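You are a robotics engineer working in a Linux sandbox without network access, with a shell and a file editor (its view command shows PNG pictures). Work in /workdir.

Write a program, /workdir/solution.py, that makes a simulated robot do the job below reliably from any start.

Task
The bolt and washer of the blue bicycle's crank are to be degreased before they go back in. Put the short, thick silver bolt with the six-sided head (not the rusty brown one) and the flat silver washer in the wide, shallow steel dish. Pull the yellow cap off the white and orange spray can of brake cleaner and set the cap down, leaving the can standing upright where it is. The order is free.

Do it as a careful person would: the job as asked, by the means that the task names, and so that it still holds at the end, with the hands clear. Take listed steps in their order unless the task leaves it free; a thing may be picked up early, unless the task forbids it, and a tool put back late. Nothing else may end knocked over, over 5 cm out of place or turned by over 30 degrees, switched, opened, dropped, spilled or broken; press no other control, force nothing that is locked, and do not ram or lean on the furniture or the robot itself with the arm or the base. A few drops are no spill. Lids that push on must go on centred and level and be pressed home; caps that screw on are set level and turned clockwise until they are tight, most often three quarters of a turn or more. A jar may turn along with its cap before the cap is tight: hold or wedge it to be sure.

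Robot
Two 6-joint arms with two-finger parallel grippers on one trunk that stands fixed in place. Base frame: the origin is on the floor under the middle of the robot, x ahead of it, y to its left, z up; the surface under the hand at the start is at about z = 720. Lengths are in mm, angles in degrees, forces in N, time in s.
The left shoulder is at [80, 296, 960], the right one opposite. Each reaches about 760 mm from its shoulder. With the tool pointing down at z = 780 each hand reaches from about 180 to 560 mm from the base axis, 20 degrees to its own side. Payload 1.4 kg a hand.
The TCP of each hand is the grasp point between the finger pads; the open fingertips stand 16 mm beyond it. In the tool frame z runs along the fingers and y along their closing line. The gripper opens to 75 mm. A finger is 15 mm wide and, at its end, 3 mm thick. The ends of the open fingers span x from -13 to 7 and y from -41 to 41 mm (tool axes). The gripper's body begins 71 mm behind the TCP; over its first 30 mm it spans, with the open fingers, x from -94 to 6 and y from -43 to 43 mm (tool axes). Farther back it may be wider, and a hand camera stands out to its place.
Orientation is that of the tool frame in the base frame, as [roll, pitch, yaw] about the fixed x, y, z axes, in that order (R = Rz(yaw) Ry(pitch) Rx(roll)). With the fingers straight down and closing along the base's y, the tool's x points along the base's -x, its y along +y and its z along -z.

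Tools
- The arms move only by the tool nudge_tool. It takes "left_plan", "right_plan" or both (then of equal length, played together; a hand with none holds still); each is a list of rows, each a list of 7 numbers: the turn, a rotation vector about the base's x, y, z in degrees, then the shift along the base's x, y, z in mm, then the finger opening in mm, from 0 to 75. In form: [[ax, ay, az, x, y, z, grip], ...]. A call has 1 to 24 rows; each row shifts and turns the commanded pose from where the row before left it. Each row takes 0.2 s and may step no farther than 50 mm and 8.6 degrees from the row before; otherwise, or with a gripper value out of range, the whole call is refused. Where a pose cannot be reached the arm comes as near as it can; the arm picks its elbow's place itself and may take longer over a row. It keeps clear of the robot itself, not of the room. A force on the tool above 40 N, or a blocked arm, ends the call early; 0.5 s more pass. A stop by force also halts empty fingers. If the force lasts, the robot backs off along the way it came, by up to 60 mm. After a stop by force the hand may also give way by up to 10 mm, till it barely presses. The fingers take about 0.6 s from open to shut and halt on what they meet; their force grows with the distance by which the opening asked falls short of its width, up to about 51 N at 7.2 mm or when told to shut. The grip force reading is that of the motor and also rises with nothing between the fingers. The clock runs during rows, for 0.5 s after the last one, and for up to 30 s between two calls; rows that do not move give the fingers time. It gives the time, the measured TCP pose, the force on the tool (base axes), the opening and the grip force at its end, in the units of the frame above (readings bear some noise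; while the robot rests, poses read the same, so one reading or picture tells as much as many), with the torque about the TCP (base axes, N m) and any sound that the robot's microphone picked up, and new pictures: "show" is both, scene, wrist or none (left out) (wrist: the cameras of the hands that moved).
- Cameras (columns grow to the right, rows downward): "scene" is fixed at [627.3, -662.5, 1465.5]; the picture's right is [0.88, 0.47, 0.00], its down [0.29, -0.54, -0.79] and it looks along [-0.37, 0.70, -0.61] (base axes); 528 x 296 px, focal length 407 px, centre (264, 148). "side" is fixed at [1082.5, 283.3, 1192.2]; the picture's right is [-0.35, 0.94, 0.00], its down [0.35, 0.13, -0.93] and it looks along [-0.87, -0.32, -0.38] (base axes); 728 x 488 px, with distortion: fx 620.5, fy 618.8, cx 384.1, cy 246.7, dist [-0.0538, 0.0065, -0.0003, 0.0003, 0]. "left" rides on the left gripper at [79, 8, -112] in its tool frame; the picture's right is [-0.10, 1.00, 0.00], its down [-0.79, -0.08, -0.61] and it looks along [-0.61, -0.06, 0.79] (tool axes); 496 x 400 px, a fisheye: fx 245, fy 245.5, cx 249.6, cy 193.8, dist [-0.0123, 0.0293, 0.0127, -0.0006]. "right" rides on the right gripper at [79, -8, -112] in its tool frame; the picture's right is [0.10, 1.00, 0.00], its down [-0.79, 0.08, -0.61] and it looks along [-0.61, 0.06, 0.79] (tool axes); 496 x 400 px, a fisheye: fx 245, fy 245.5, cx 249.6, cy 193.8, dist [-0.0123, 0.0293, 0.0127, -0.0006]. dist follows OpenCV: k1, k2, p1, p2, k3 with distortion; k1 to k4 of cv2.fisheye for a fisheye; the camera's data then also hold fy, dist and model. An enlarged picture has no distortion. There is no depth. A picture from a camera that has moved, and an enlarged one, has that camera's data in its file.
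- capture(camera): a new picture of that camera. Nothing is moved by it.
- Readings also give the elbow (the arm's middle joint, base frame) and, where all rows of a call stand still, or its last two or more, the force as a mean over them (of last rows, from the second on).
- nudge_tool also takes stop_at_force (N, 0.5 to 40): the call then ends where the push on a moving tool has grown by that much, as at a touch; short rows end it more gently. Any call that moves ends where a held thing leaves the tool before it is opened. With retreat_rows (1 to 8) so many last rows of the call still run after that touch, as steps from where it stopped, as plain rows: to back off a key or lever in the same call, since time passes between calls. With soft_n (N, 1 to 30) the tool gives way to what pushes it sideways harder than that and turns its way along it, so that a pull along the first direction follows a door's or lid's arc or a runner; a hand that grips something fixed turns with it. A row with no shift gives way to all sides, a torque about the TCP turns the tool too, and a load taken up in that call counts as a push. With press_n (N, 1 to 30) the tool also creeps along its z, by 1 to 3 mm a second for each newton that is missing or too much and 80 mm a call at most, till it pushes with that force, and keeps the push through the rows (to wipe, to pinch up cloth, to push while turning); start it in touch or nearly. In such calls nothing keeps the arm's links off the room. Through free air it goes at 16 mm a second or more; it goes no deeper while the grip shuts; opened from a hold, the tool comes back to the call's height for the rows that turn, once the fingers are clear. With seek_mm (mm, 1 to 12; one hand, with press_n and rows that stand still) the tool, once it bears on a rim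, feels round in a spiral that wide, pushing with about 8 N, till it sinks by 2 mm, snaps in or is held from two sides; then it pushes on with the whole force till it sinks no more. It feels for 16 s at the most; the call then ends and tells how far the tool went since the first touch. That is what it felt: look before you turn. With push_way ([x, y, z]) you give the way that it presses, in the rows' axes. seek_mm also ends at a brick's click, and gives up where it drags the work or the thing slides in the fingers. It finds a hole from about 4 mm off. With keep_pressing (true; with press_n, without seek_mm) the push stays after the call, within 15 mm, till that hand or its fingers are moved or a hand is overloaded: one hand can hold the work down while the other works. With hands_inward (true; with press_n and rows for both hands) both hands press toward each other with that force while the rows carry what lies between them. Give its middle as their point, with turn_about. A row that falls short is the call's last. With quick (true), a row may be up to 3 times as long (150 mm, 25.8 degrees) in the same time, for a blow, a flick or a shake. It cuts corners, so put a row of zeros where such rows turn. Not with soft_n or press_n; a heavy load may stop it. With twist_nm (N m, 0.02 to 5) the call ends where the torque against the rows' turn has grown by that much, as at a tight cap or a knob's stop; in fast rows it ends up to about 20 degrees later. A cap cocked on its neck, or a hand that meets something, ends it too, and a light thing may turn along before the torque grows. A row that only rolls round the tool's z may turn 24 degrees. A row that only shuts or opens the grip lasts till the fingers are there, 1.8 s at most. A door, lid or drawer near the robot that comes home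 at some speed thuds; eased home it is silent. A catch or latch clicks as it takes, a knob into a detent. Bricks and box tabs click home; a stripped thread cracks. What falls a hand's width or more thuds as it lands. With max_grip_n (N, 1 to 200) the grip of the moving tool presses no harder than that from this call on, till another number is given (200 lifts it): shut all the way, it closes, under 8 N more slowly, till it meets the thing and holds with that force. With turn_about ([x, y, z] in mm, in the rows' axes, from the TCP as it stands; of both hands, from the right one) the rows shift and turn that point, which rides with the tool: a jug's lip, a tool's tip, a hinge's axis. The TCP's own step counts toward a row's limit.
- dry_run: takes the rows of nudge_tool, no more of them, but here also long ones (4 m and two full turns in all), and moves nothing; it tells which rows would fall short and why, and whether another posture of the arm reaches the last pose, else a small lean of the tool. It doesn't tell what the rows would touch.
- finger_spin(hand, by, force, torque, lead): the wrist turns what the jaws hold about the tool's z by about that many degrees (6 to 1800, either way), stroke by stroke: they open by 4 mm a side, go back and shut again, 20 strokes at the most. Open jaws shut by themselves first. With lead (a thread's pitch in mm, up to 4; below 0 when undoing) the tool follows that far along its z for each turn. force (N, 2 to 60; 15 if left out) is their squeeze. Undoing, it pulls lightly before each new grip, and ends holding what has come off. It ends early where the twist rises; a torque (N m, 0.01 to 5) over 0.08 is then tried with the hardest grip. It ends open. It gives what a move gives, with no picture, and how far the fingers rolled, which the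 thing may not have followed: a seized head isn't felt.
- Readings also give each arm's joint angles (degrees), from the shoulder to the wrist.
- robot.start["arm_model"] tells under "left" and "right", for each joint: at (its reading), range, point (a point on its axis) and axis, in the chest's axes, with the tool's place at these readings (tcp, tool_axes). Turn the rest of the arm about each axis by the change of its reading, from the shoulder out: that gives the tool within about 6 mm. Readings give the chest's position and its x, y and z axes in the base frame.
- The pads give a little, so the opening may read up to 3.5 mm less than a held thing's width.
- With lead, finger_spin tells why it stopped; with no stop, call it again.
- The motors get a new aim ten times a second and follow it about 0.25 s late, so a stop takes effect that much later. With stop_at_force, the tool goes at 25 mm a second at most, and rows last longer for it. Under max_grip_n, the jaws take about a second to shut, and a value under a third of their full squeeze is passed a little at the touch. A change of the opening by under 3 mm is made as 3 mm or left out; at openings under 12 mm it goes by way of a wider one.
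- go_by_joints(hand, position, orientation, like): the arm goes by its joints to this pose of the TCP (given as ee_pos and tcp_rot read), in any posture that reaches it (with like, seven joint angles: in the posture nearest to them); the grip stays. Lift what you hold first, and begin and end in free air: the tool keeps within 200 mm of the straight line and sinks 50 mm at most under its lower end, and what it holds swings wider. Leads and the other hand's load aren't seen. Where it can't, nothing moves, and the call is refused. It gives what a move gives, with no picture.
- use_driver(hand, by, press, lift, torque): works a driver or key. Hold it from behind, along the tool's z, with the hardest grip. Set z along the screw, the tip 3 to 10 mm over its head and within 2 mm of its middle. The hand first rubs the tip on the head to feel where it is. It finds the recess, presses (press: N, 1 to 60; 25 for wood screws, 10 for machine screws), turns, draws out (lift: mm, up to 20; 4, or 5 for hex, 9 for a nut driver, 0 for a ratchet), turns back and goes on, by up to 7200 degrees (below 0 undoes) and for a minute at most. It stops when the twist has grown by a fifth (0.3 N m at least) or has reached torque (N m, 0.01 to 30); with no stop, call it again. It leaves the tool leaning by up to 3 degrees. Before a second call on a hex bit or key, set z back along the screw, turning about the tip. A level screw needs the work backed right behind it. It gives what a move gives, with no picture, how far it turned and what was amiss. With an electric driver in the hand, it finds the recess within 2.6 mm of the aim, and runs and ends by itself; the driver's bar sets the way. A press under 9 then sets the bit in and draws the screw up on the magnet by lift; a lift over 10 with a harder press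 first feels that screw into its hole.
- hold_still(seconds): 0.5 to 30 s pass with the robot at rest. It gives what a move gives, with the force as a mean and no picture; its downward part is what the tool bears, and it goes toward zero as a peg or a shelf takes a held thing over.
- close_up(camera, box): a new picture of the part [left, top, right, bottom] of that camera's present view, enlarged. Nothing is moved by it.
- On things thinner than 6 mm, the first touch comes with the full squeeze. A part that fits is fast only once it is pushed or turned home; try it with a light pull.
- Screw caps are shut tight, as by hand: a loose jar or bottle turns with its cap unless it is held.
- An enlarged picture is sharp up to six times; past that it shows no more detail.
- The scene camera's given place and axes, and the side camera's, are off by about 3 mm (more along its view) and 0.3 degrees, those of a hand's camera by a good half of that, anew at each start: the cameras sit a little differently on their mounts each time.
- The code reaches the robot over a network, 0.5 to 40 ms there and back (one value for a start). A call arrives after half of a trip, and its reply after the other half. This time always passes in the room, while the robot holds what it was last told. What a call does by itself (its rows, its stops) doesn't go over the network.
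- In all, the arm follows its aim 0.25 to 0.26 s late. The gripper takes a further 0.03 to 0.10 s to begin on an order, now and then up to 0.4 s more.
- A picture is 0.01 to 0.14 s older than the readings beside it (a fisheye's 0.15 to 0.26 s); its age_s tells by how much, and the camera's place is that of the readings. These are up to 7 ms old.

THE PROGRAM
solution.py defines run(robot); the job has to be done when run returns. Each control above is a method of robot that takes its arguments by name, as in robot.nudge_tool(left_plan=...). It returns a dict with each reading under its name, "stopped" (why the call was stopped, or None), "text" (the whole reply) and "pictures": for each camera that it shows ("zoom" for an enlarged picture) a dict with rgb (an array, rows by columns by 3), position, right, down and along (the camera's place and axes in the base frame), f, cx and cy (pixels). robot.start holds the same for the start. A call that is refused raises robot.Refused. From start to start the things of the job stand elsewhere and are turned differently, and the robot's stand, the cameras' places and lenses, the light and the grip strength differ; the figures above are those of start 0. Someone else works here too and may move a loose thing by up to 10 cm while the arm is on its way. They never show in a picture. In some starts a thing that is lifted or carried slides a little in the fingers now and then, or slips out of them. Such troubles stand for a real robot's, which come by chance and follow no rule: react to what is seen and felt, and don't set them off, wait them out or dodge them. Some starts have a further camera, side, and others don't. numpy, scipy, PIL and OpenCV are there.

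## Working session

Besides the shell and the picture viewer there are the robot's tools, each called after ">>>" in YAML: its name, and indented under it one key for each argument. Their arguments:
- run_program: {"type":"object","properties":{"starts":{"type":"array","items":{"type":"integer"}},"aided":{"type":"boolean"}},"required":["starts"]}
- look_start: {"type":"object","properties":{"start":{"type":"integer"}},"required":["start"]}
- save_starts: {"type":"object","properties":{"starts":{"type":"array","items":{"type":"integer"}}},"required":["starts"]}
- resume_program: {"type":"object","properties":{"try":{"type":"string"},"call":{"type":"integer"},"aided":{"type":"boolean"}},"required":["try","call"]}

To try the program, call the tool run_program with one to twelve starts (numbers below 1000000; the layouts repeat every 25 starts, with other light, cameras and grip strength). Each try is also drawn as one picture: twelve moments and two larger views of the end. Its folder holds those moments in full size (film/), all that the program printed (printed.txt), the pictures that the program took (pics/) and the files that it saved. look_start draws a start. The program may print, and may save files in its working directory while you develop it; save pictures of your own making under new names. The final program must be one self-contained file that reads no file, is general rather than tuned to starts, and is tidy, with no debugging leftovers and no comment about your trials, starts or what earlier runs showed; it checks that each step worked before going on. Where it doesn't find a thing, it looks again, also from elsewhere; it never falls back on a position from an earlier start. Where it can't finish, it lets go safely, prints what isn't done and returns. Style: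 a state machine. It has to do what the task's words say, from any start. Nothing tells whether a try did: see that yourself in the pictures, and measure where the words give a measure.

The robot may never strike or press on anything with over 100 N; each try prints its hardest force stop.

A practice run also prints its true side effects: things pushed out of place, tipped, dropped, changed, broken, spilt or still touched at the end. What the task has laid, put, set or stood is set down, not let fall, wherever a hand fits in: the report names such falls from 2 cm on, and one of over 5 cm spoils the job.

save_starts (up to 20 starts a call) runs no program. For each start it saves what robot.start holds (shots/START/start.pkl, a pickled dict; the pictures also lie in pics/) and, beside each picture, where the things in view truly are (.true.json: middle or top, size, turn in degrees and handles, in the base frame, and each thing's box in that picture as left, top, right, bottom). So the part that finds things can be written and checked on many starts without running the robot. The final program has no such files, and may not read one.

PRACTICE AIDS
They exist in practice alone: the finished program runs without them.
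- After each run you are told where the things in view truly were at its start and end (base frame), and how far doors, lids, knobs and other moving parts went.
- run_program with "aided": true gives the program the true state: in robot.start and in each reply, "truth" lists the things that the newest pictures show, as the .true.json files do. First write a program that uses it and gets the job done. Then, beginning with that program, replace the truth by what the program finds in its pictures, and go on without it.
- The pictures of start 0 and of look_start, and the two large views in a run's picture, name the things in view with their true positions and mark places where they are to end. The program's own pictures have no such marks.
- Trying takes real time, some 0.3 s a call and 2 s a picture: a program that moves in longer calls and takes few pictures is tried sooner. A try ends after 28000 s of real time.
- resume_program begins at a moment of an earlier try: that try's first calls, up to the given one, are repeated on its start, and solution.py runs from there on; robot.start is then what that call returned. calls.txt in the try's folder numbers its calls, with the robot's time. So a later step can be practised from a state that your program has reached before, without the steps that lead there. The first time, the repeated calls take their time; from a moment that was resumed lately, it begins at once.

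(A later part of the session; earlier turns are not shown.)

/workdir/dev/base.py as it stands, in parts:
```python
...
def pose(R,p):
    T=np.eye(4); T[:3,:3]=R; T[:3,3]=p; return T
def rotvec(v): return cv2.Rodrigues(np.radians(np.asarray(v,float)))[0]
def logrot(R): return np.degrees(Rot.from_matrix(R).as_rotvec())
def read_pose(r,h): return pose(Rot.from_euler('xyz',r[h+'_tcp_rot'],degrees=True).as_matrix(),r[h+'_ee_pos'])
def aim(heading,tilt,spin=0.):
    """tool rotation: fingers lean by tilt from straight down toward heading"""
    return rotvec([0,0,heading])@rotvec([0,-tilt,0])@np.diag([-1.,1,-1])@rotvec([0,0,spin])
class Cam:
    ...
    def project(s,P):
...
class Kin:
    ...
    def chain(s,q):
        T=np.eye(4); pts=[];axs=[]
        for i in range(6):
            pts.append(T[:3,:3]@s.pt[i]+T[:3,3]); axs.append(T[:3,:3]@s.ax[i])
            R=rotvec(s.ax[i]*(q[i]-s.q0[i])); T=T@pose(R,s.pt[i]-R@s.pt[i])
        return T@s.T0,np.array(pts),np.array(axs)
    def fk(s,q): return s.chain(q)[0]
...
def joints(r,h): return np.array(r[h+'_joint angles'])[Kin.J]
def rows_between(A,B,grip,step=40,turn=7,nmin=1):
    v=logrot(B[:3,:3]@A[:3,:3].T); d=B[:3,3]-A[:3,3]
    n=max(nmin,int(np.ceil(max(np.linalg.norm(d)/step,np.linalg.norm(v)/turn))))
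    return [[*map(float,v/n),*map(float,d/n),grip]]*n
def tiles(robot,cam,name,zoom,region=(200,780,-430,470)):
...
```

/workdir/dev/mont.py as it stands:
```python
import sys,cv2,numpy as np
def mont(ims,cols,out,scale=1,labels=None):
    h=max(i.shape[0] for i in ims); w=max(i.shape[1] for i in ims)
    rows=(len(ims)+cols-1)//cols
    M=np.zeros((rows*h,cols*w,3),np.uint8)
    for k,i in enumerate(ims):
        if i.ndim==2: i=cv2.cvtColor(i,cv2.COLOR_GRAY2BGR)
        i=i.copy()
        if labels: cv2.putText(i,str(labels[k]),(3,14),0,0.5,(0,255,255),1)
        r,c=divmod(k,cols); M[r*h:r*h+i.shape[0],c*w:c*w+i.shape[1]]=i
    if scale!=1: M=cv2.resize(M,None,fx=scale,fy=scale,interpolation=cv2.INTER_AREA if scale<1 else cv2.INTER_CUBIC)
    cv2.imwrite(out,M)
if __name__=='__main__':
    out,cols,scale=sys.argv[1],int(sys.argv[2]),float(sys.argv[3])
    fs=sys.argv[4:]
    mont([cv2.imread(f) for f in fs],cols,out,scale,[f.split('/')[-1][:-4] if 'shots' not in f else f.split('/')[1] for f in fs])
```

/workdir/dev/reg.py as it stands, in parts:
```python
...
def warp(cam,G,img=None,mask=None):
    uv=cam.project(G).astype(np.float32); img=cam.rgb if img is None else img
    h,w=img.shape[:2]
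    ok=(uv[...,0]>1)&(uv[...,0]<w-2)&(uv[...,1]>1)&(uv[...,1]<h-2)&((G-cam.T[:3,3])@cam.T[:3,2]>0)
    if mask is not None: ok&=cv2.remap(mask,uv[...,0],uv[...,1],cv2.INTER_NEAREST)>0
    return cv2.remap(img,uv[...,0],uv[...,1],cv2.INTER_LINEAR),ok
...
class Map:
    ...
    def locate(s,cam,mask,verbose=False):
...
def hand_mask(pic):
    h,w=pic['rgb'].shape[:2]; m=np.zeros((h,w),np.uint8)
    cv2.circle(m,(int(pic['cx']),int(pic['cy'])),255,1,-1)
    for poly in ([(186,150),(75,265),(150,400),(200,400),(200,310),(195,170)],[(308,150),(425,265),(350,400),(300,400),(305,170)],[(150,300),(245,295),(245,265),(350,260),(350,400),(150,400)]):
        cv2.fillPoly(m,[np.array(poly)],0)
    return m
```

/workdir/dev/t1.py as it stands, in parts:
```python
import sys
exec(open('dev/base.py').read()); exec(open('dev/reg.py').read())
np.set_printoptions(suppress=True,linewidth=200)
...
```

View /workdir/v/map.png

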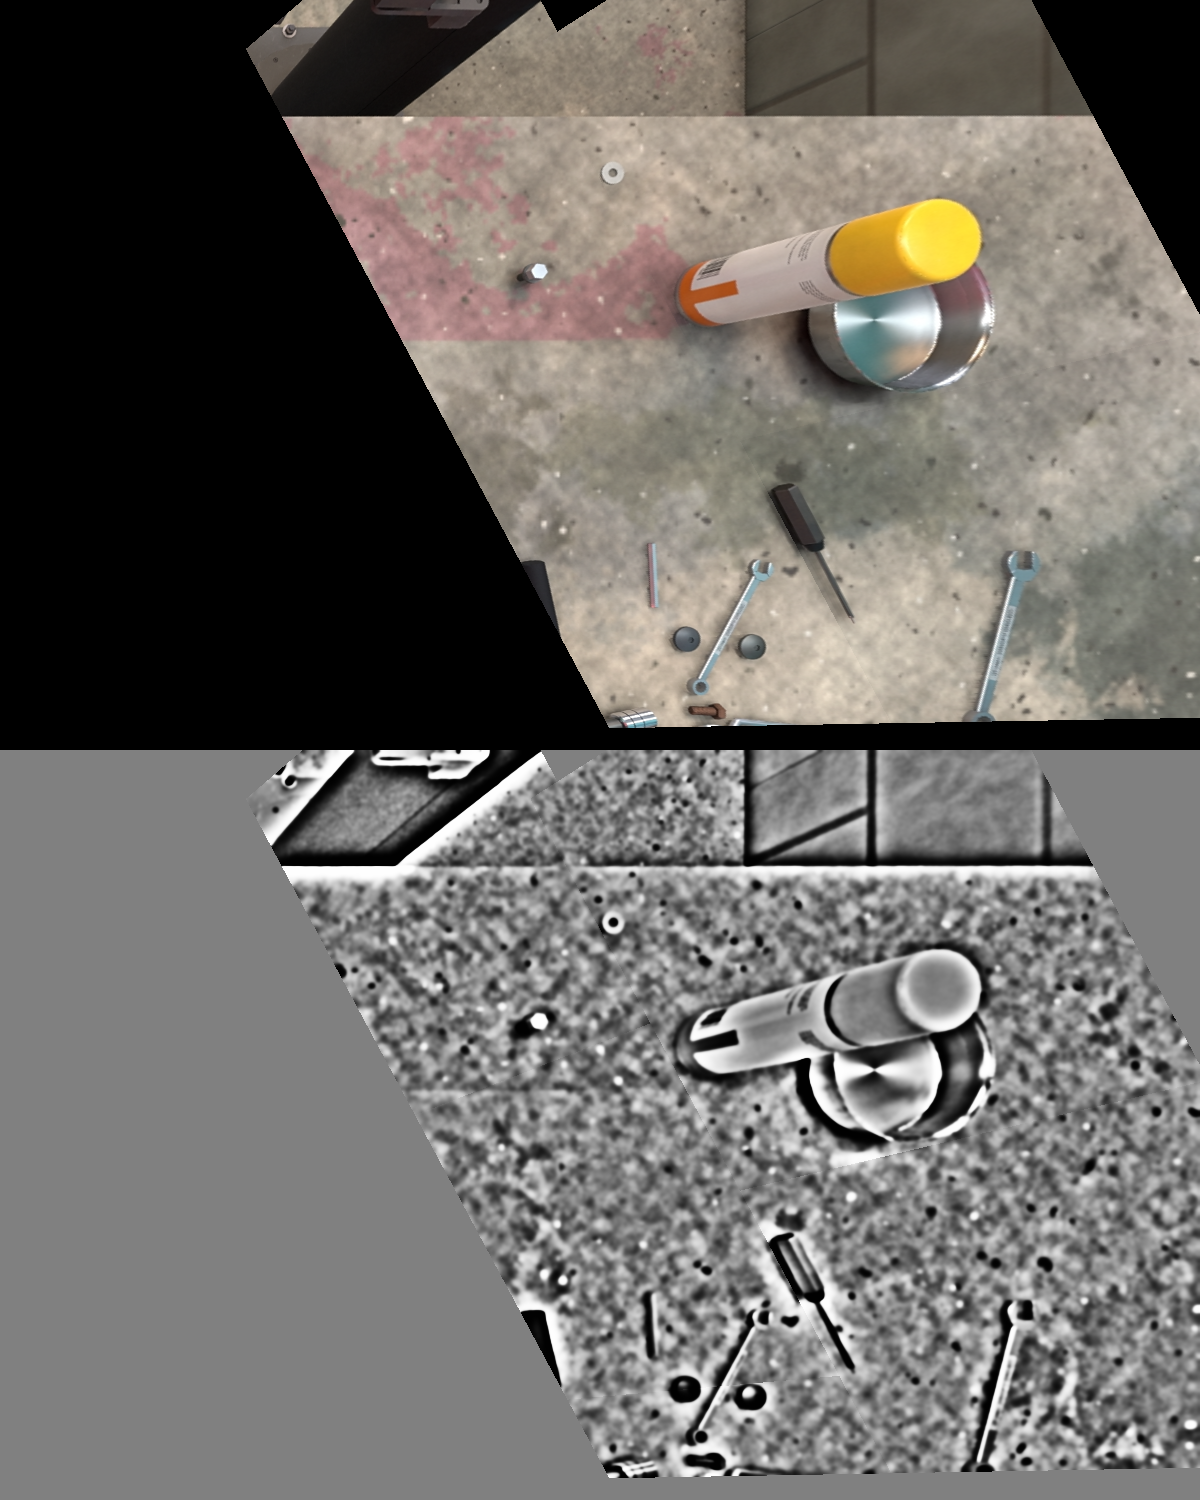

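```bash
cd /workdir; cat > dev/e2.py <<'E'
def run(robot):
    S=robot.start; D={'start':S,'log':[]}
    sc=Cam(S['pictures']['scene'])
    D['tiles']=tiles(robot,sc,'scene',3)
    h='left'; cmd=None
    for p,R,g in [((380,260,900),aim(-20,20,0),75),((380,260,900),aim(-20,20,0),0),((380,260,900),aim(-20,20,90),0),((380,260,900),aim(-20,20,90),75),((380,260,900),aim(-20,20,-90),75),((420,260,900),aim(-20,85,0),75)]:
        G=pose(R,p)
        if cmd is None:
            r=robot.go_by_joints(hand=h,position=list(map(float,p)),orientation=Rot.from_matrix(R).as_euler('xyz',degrees=True).tolist())
        else:
            rows=rows_between(cmd,G,g,nmin=4)
            for i in range(0,len(rows),24): r=robot.nudge_tool(**{h+'_plan':rows[i:i+24]})
        cmd=G
        r2=robot.hold_still(seconds=0.5)
        pic=robot.capture(camera=h)['pictures'][h]
        zs=[]
        for off,zm in ((-20,6),(-110,1.8)):
            u,v=sc.project(G[:3,:3]@[-20,0,off]+G[:3,3]); bw,bh=528/zm/2,296/zm/2
            u=np.clip(u,bw,528-bw); v=np.clip(v,bh,296-bh)
            zs.append(robot.close_up(camera='scene',box=[int(u-bw),int(v-bh),int(u+bw),int(v+bh)])['pictures']['zoom'])
        zs.append(robot.close_up(camera=h,box=[170,110,330,270])['pictures']['zoom'])
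        D['log'].append((h,G,r,r2,pic,zs))
    pickle.dump(D,open('log.pkl','wb'))
E
cat dev/base.py dev/e2.py > solution.py
```

```text
(no output)
```

>>> run_program:
  starts: [8]

```text
start 8: the program ran to its end; ended at 25 s after 43 calls; force stops 0; side effects: none; picture: runs/005_start8/film.png
truly, at the start (base frame, mm): crank bolt middle [581.0, -46.0, 732.0], turned 147.0 degrees; parts dish middle [529.0, 179.0, 741.0], turned 96.0 degrees; 22 mm washer middle [404.0, 141.0, 721.0], turned -25.0 degrees; brake cleaner can middle [451.0, -9.0, 801.0], turned 36.0 degrees; open tin middle [380.0, -490.0, 757.0], turned -90.0 degrees; lid middle [451.0, -9.0, 873.0], turned 36.0 degrees; pedal middle [463.0, -641.0, 730.0], turned -10.0 degrees; pedal platform middle [460.0, -654.0, 730.0], turned to 0.0 degrees (shut 0.0, open 360.0)
truly, at the end (base frame, mm): crank bolt middle [581.0, -46.0, 732.0], turned 147.0 degrees; parts dish middle [529.0, 179.0, 741.0], turned 96.0 degrees; 22 mm washer middle [404.0, 141.0, 721.0], turned -25.0 degrees; brake cleaner can middle [451.0, -9.0, 801.0], turned 36.0 degrees; open tin middle [380.0, -490.0, 757.0], turned -90.0 degrees; lid middle [451.0, -9.0, 873.0], turned 36.0 degrees; screwdriver middle [758.0, 210.0, 728.0], turned -152.0 degrees; pedal middle [463.0, -641.0, 730.0], turned -10.0 degrees; pedal platform middle [460.0, -654.0, 730.0], turned to 0.0 degrees (shut 0.0, open 360.0)
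truly, parts that move: pedal platform turns from 0 (shut) to 360 (open) degrees: 0 at the start, 0 to 0 on the way, 0 at the end
```

```bash
cd /workdir; cat > dev/t2.py <<'E'
import sys
exec(open('dev/base.py').read()); exec(open('dev/reg.py').read()); exec(open('dev/mont.py').read().split("if __name__")[0])
np.set_printoptions(suppress=True,linewidth=200)
D=pickle.load(open('runs/005_start8/log.pkl','rb')); M=Map(D['tiles'])
ims=[];big=[]
def view(z,Tv,axis,val,r0,r1,res,step):
    a=np.arange(r0[0],r0[1],res); b=np.arange(r1[0],r1[1],res)
    P=np.zeros((len(b),len(a),3)); P[...,1-axis]=a[None]; P[...,axis]=val; P[...,2]=b[:,None]
    im,ok=warp(Cam(z),P@Tv[:3,:3].T+Tv[:3,3]); im=(255*(im[...,::-1]/255.)**.6).astype(np.uint8).copy()
    for x in range(-200,200,step):
        if r0[0]<x<r0[1]: u=int((x-r0[0])/res); cv2.line(im,(u,0),(u,im.shape[0]),(0,255,0) if x==0 else (120,160,120),1); cv2.putText(im,str(x),(u,im.shape[0]-4),0,.3,(0,255,255))
    for x in range(-400,200,step):
        if r1[0]<x<r1[1]: u=int((x-r1[0])/res); cv2.line(im,(0,u),(im.shape[1],u),(0,255,0) if x==0 else (120,160,120),1); cv2.putText(im,str(x),(0,u),0,.3,(0,255,255))
    return im
for k,(h,G,r,r2,pic,zs) in enumerate(D['log']):
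    c=Cam(pic); T0=c.T.copy(); T=M.locate(c,hand_mask(pic))
    Tt=read_pose(r2,h); Tv=T@np.linalg.inv(T0)@Tt
    v=Tv[:3,:3].T@(zs[0]['position']-Tv[:3,3]); print(k,(v/np.linalg.norm(v)).round(2),logrot(Tt[:3,:3].T@Tv[:3,:3]).round(1),(Tv[:3,3]-Tt[:3,3]).round(1),M.last[1].sum())
    ax=0 if abs(v[0])>abs(v[1]) else 1
    if k==2: ims.append(view(zs[0],Tv,1,0,(-100,20),(-90,25),.25,10))
    if k==3: ims.append(view(zs[0],Tv,1,-np.sign(v[1])*37.5,(-100,20),(-90,25),.25,10))
    if k in(0,): ims.append(view(zs[0],Tv,0,0,(-60,60),(-90,25),.25,10))
    if k in(0,3,4): big.append(view(zs[1],Tv,ax,0 if ax else -44,(-140,100),(-260,30),.5,20))
mont(ims+big,3,'v/a.png')
mont([l[5][2]['rgb'][...,::-1] for l in D['log'][:2]]+[D['log'][5][5][1]['rgb'][...,::-1]],3,'v/b.png')
E
python3 dev/t2.py
```

```text
0 [-0.99 -0.05 -0.15] [ 0.7 -3.2 -1.1] [ -6.5 -10.3   5.8] 281
1 [-0.99 -0.05 -0.16] [ 0.7 -3.2 -1.1] [ -6.6 -10.3   5.7] 283
2 [-0.06  0.99 -0.16] [-3.  -0.8 -1.4] [ -6.9 -12.    7. ] 129
3 [-0.06  0.98 -0.17] [-2.7 -1.3 -1.3] [ -5.7 -11.    7.9] 182
4 [ 0.04 -0.99 -0.16] [ 3.3  0.1 -0.9] [-6.4 -9.7  7. ] 201Traceback (most recent call last):
  File "/workdir/dev/t2.py", line 17, in <module>
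    Tt=read_pose(r2,h); Tv=T@np.linalg.inv(T0)@Tt
                           ~^~~~~~~~~~~~~~~~~~
ValueError: matmul: Input operand 0 does not have enough dimensions (has 0, gufunc core with signature (n?,k),(k,m?)->(n?,m?) requires 1)
```

View /workdir/v/a.png

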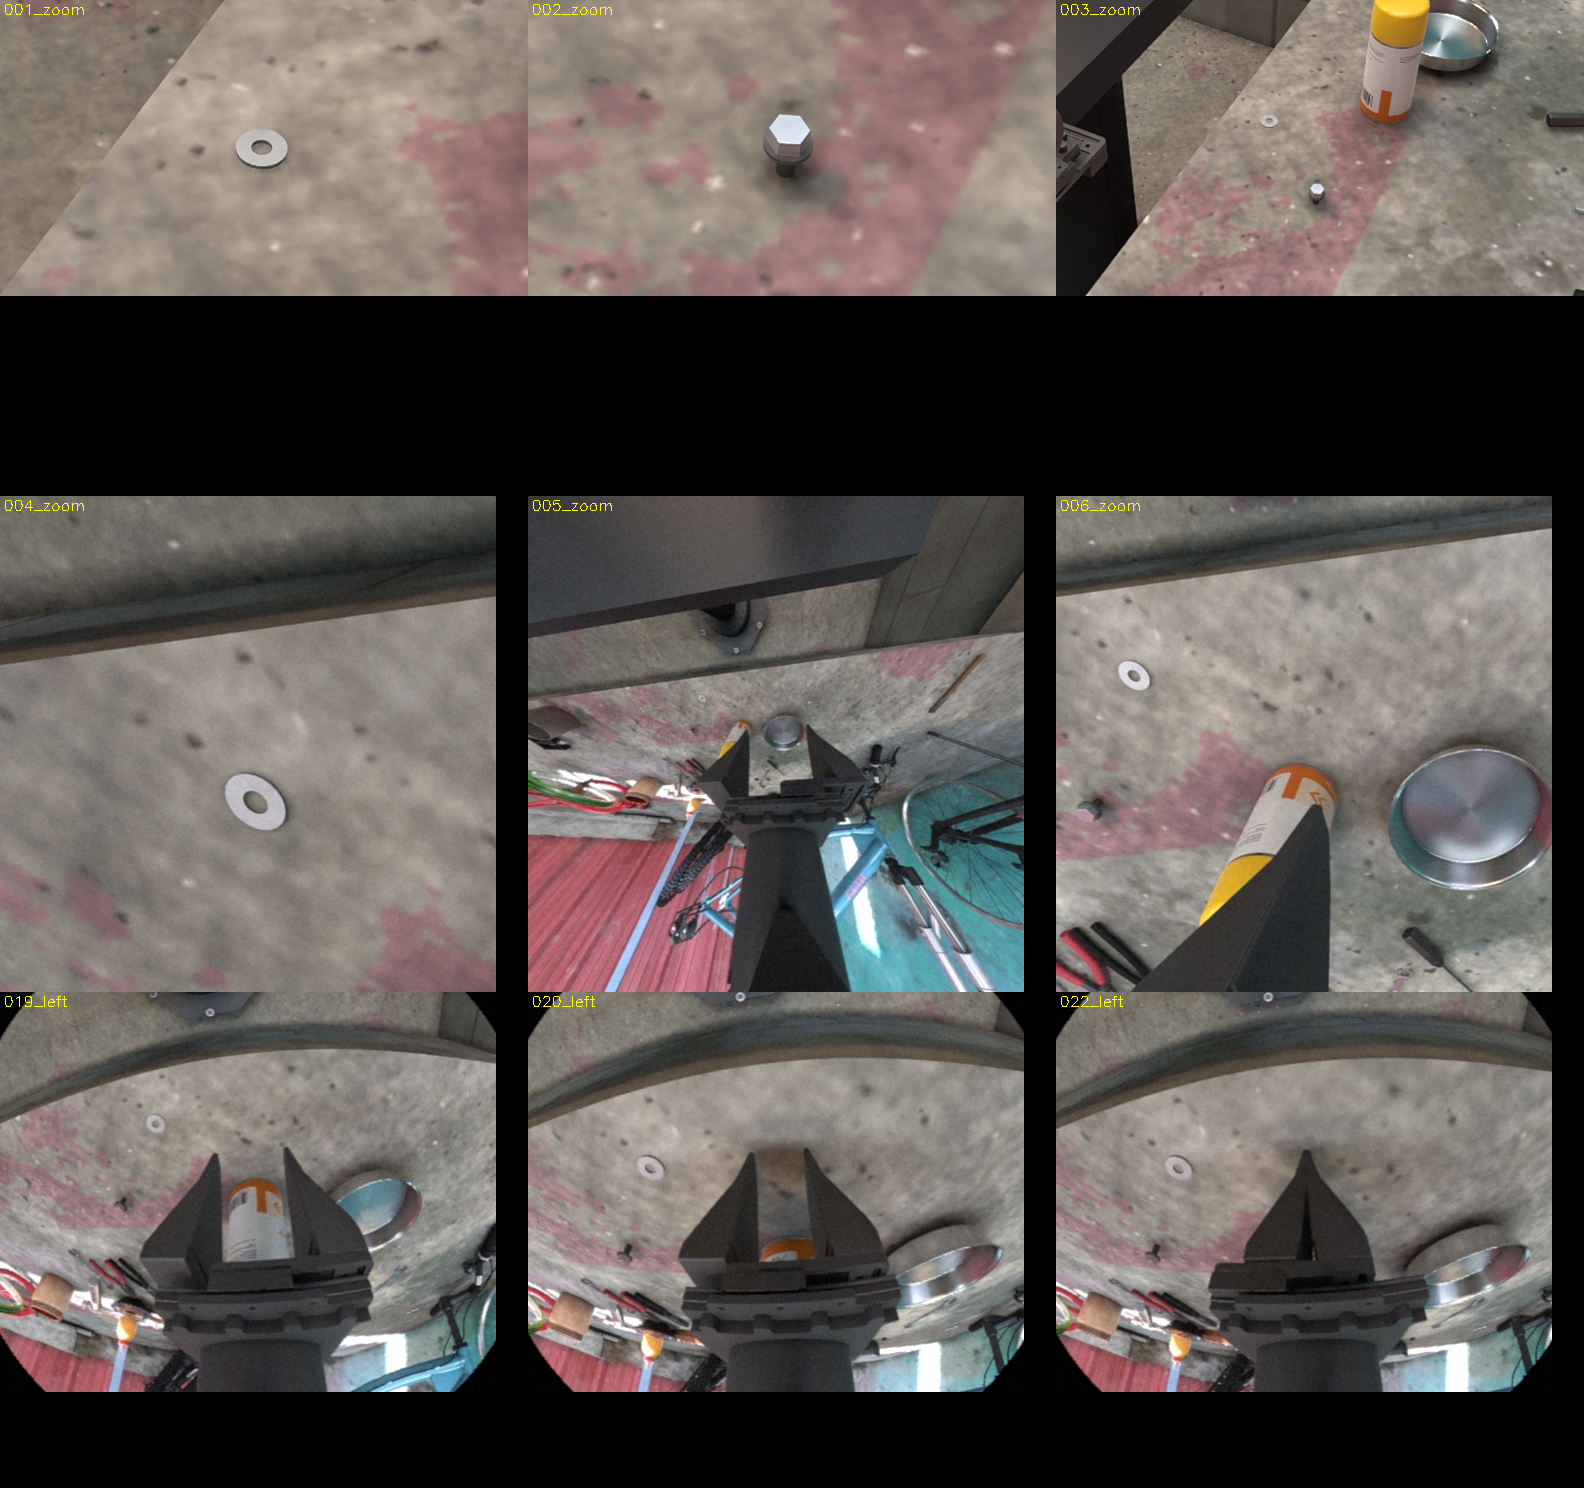

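View /workdir/v/b.png

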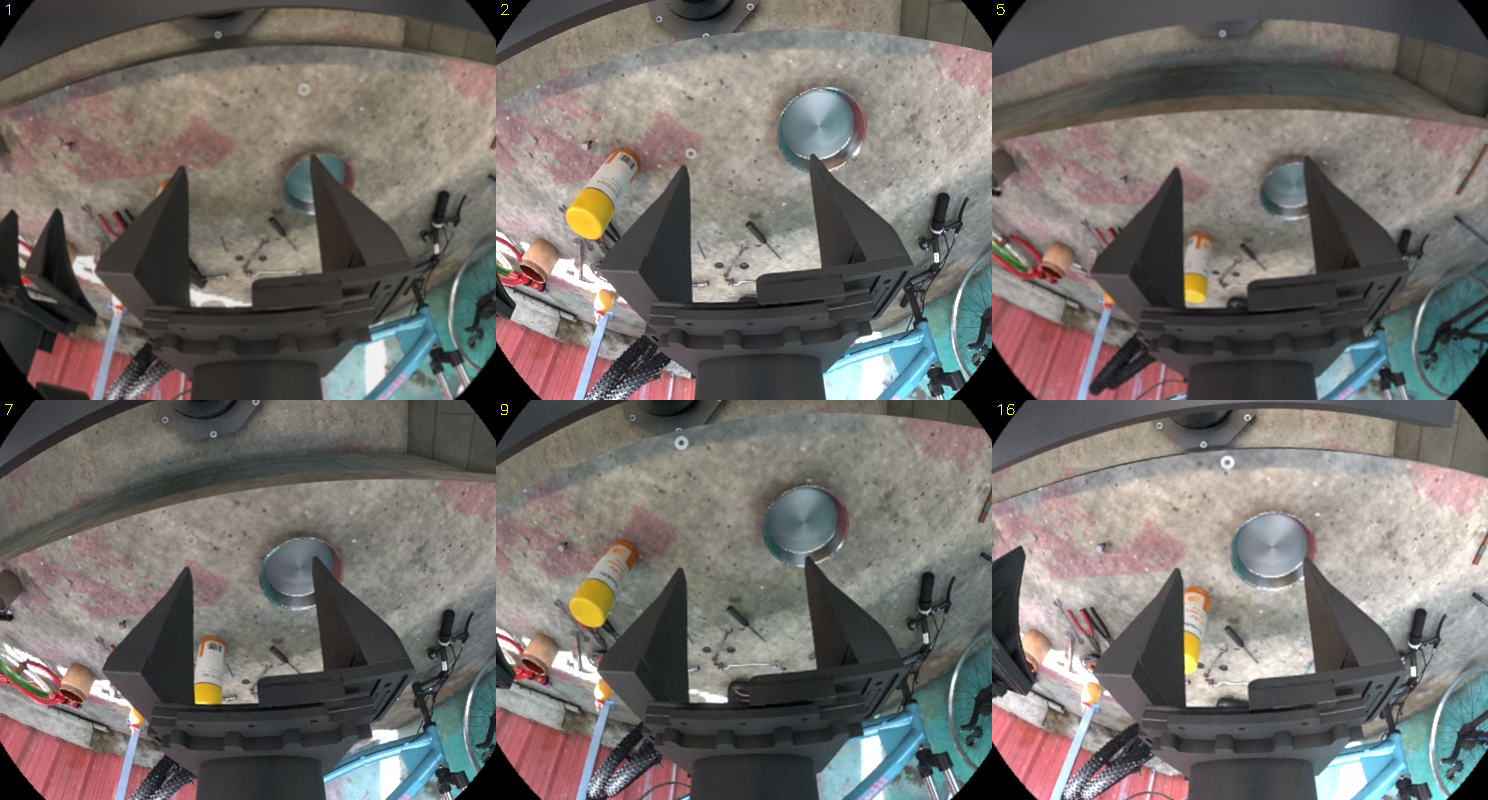

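```bash
cd /workdir; sed -i "s/enumerate(D\['log'\])/enumerate(D['log'][:5])/" dev/t2.py; python3 dev/t2.py >/dev/null && echo ok
```

```text
ok
```

View /workdir/v/a.png

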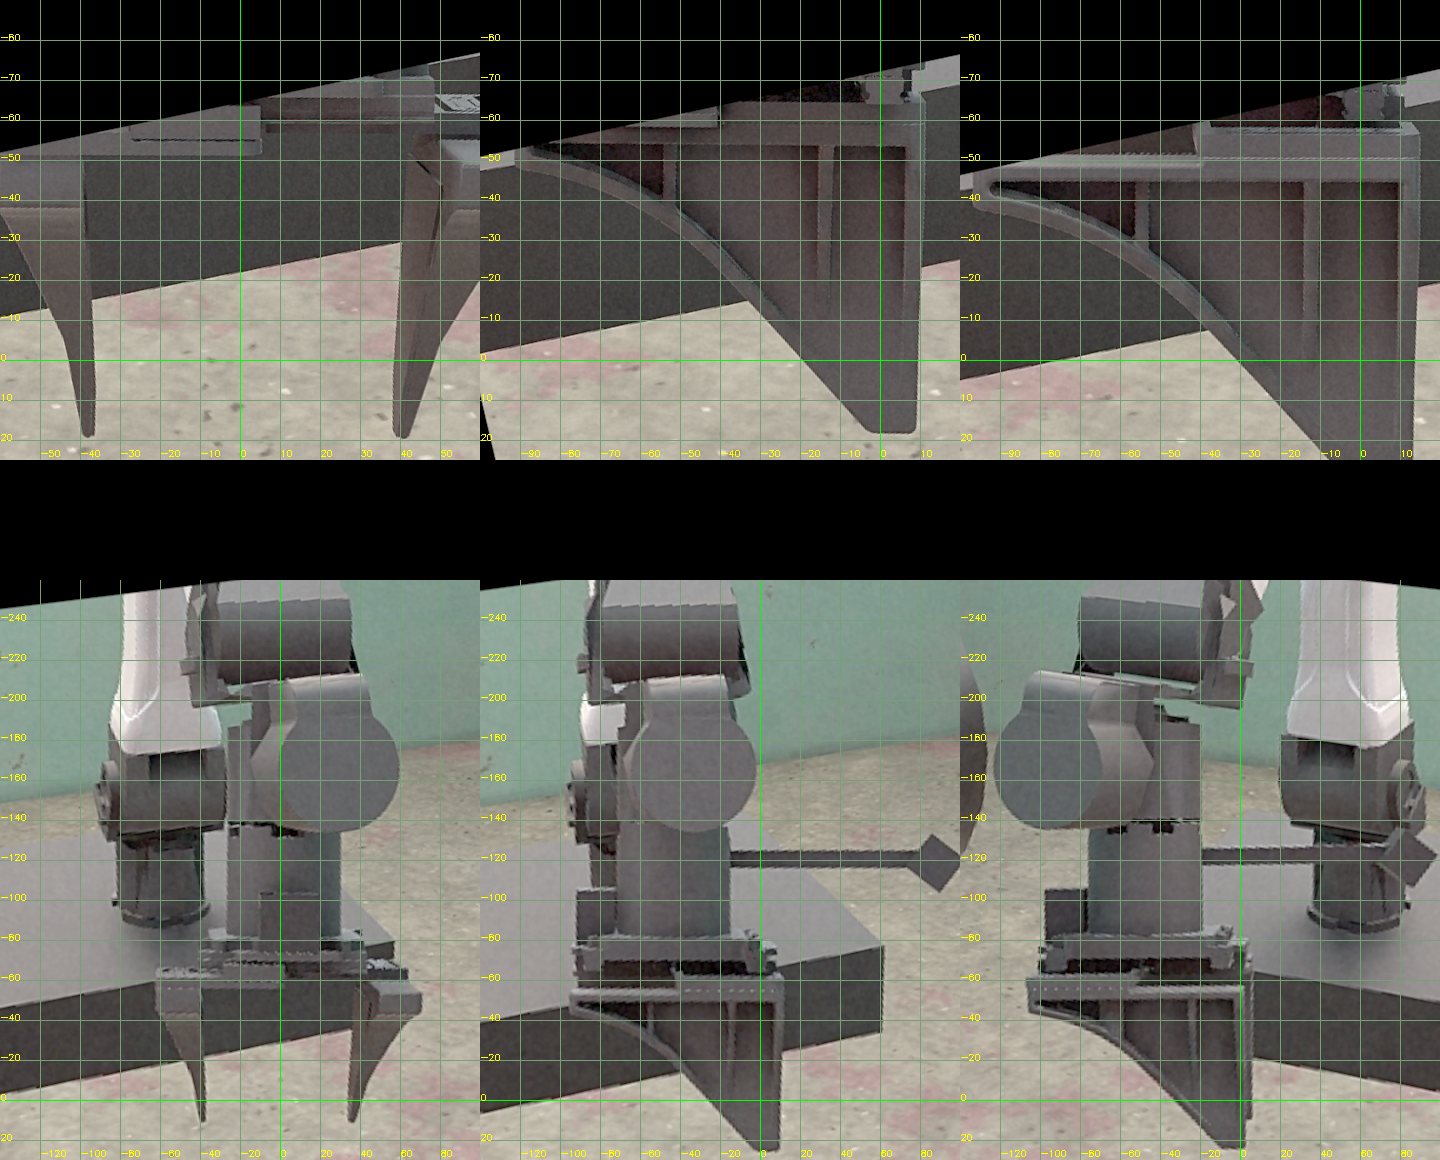

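View /workdir/v/b.png

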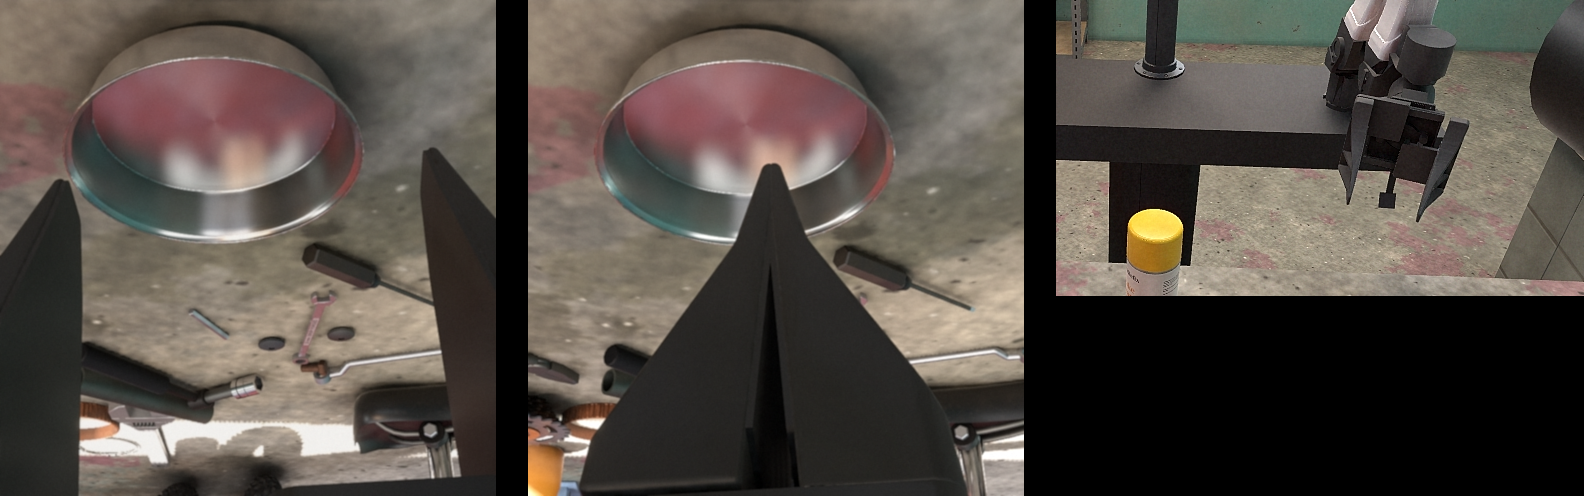

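```bash
cd /workdir; df -h . | tail -1; cat > dev/t3.py <<'E'
import sys
exec(open('dev/base.py').read()); exec(open('dev/reg.py').read())
np.set_printoptions(suppress=True,linewidth=200,precision=2)
for run in ['runs/004_start0','runs/004_start10']:
    D=pickle.load(open(run+'/log.pkl','rb')); M=Map(D['tiles'])
    for hand in('left','right'):
        K=Kin(D['start'],hand); S=[]
        for h,G,r,r2,pic in D['log']:
            if h!=hand: continue
            c=Cam(pic); T0=c.T.copy(); T=M.locate(c,hand_mask(pic))
            if T is None: continue
            Tt=read_pose(r2,h); S.append((joints(r2,h),Tt,T@np.linalg.inv(T0)@Tt))
        def model(x,q,Tt):
            T,P,A=K.chain(q)
            sag=np.einsum('ij,ij->i',np.cross(A,(T[:3,3]+2*P[4])/3-P),np.tile([0,0,-1.],(6,1)))/400*np.r_[0,x[12:15],0,0]
            return pose(rotvec(x[6:9]),[0,0,0])@K.fk(q+x[:6]+sag)@np.linalg.inv(T)@Tt@pose(np.eye(3),x[15:18])+np.pad(x[9:12,None],((0,1),(3,0)))+np.pad((np.array([400,0,720])-rotvec(x[6:9])@[400,0,720])[:,None],((0,1),(3,0)))
        def res(x,S):
            o=[]
            for q,Tt,Tv in S:
                T=model(x,q,Tt); o+=[*(T[:3,3]-Tv[:3,3]),*(logrot(T[:3,:3]@Tv[:3,:3].T)/.25)]
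            return np.array(o)
        pr=np.r_[[3]*6,[.3]*3,4,4,1,[1]*3,[1.5]*3]
        f=least_squares(lambda x:np.r_[res(x,S),x/pr],np.zeros(18)); print(run,hand,f.x)
        print(' rms',res(f.x,S).reshape(-1,6).std(0)*[1,1,1,.25,.25,.25])
        f=least_squares(lambda x:np.r_[res(x,S[:2]),x/pr],np.zeros(18))
        print(' from 2, max',np.abs(res(f.x,S).reshape(-1,6)).max(0)*[1,1,1,.25,.25,.25])
K=Kin(D['start'],'left'); T,P,A=K.chain([0,0,90,0,90,0]); print(T,P,A,sep='\n')
K=Kin(D['start'],'right'); T,P,A=K.chain([0,0,90,0,90,0]); print(T,P,A,sep='\n')
E
python3 dev/t3.py
```

```text
/dev/vda        252G  1.7G   80G   2% /
runs/004_start0 left [ 0.18 -0.61  0.39 -1.8   0.67 -0.94  0.02 -0.67  0.2  -5.14 -1.65  0.95  0.5   0.03  1.03 -0.11 -0.88 -2.76]
 rms [0.39 0.77 0.54 0.21 0.15 0.17]
 from 2, max [3.43 4.36 6.26 0.99 0.22 0.3 ]
runs/004_start0 right [ -0.38  -1.07   0.92  -3.9   -1.64  -0.38   0.02  -0.68  -0.31 -11.66  -0.92   0.3    0.79  -0.43   0.4   -1.1    1.36   0.12]
 rms [0.42 0.74 0.62 0.13 0.1  0.12]
 from 2, max [3.83 6.09 8.78 0.66 0.27 0.27]
runs/004_start10 left [ 0.2  -0.49  0.44  0.64  1.69  0.05  0.01 -0.38 -0.    3.38 -3.01  0.26  0.42  0.32  0.77 -0.05  0.51 -0.94]
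 rms [0.35 0.58 0.36 0.12 0.09 0.13]
 from 2, max [3.15 1.99 0.86 0.53 0.21 0.26]
runs/004_start10 right [ 0.58 -0.55 -0.33  0.58  1.59  1.98  0.16 -0.2  -0.04  0.79  2.   -0.22  0.29  0.55  1.17  1.76  1.01 -1.49]
 rms [0.45 0.63 0.41 0.08 0.1  0.13]
 from 2, max [1.16 2.5  2.85 0.28 0.32 0.38]
[[   0.     -0.      1.    565.24]
 [   0.      1.      0.    300.  ]
 [  -1.      0.      0.   1240.05]
 [   0.      0.      0.      1.  ]]
[[  60.    300.    919.1 ]
 [  80.05  299.96  960.  ]
 [  79.93  299.99 1223.98]
 [ 324.98  299.96 1283.97]
 [ 398.98  300.   1323.49]
 [ 434.28  299.96 1283.97]]
[[ 0.  0. -1.]
 [ 0.  1.  0.]
 [ 0.  1. -0.]
 [ 0.  1. -0.]
 [-0.  0.  1.]
 [-1. -0. -0.]]
[[   0.      0.      1.    565.34]
 [  -0.      1.     -0.   -300.03]
 [  -1.     -0.      0.   1239.93]
 [   0.      0.      0.      1.  ]]
[[  60.   -300.    919.1 ]
 [  79.97 -299.97  960.  ]
 [  80.08 -299.99 1223.99]
 [ 325.03 -299.95 1283.95]
 [ 399.04 -300.05 1323.44]
 [ 434.33 -300.01 1283.92]]
[[ 0.  0.  1.]
 [ 0.  1.  0.]
 [ 0.  1.  0.]
 [ 0.  1. -0.]
 [ 0. -0. -1.]
 [ 1. -0.  0.]]
```

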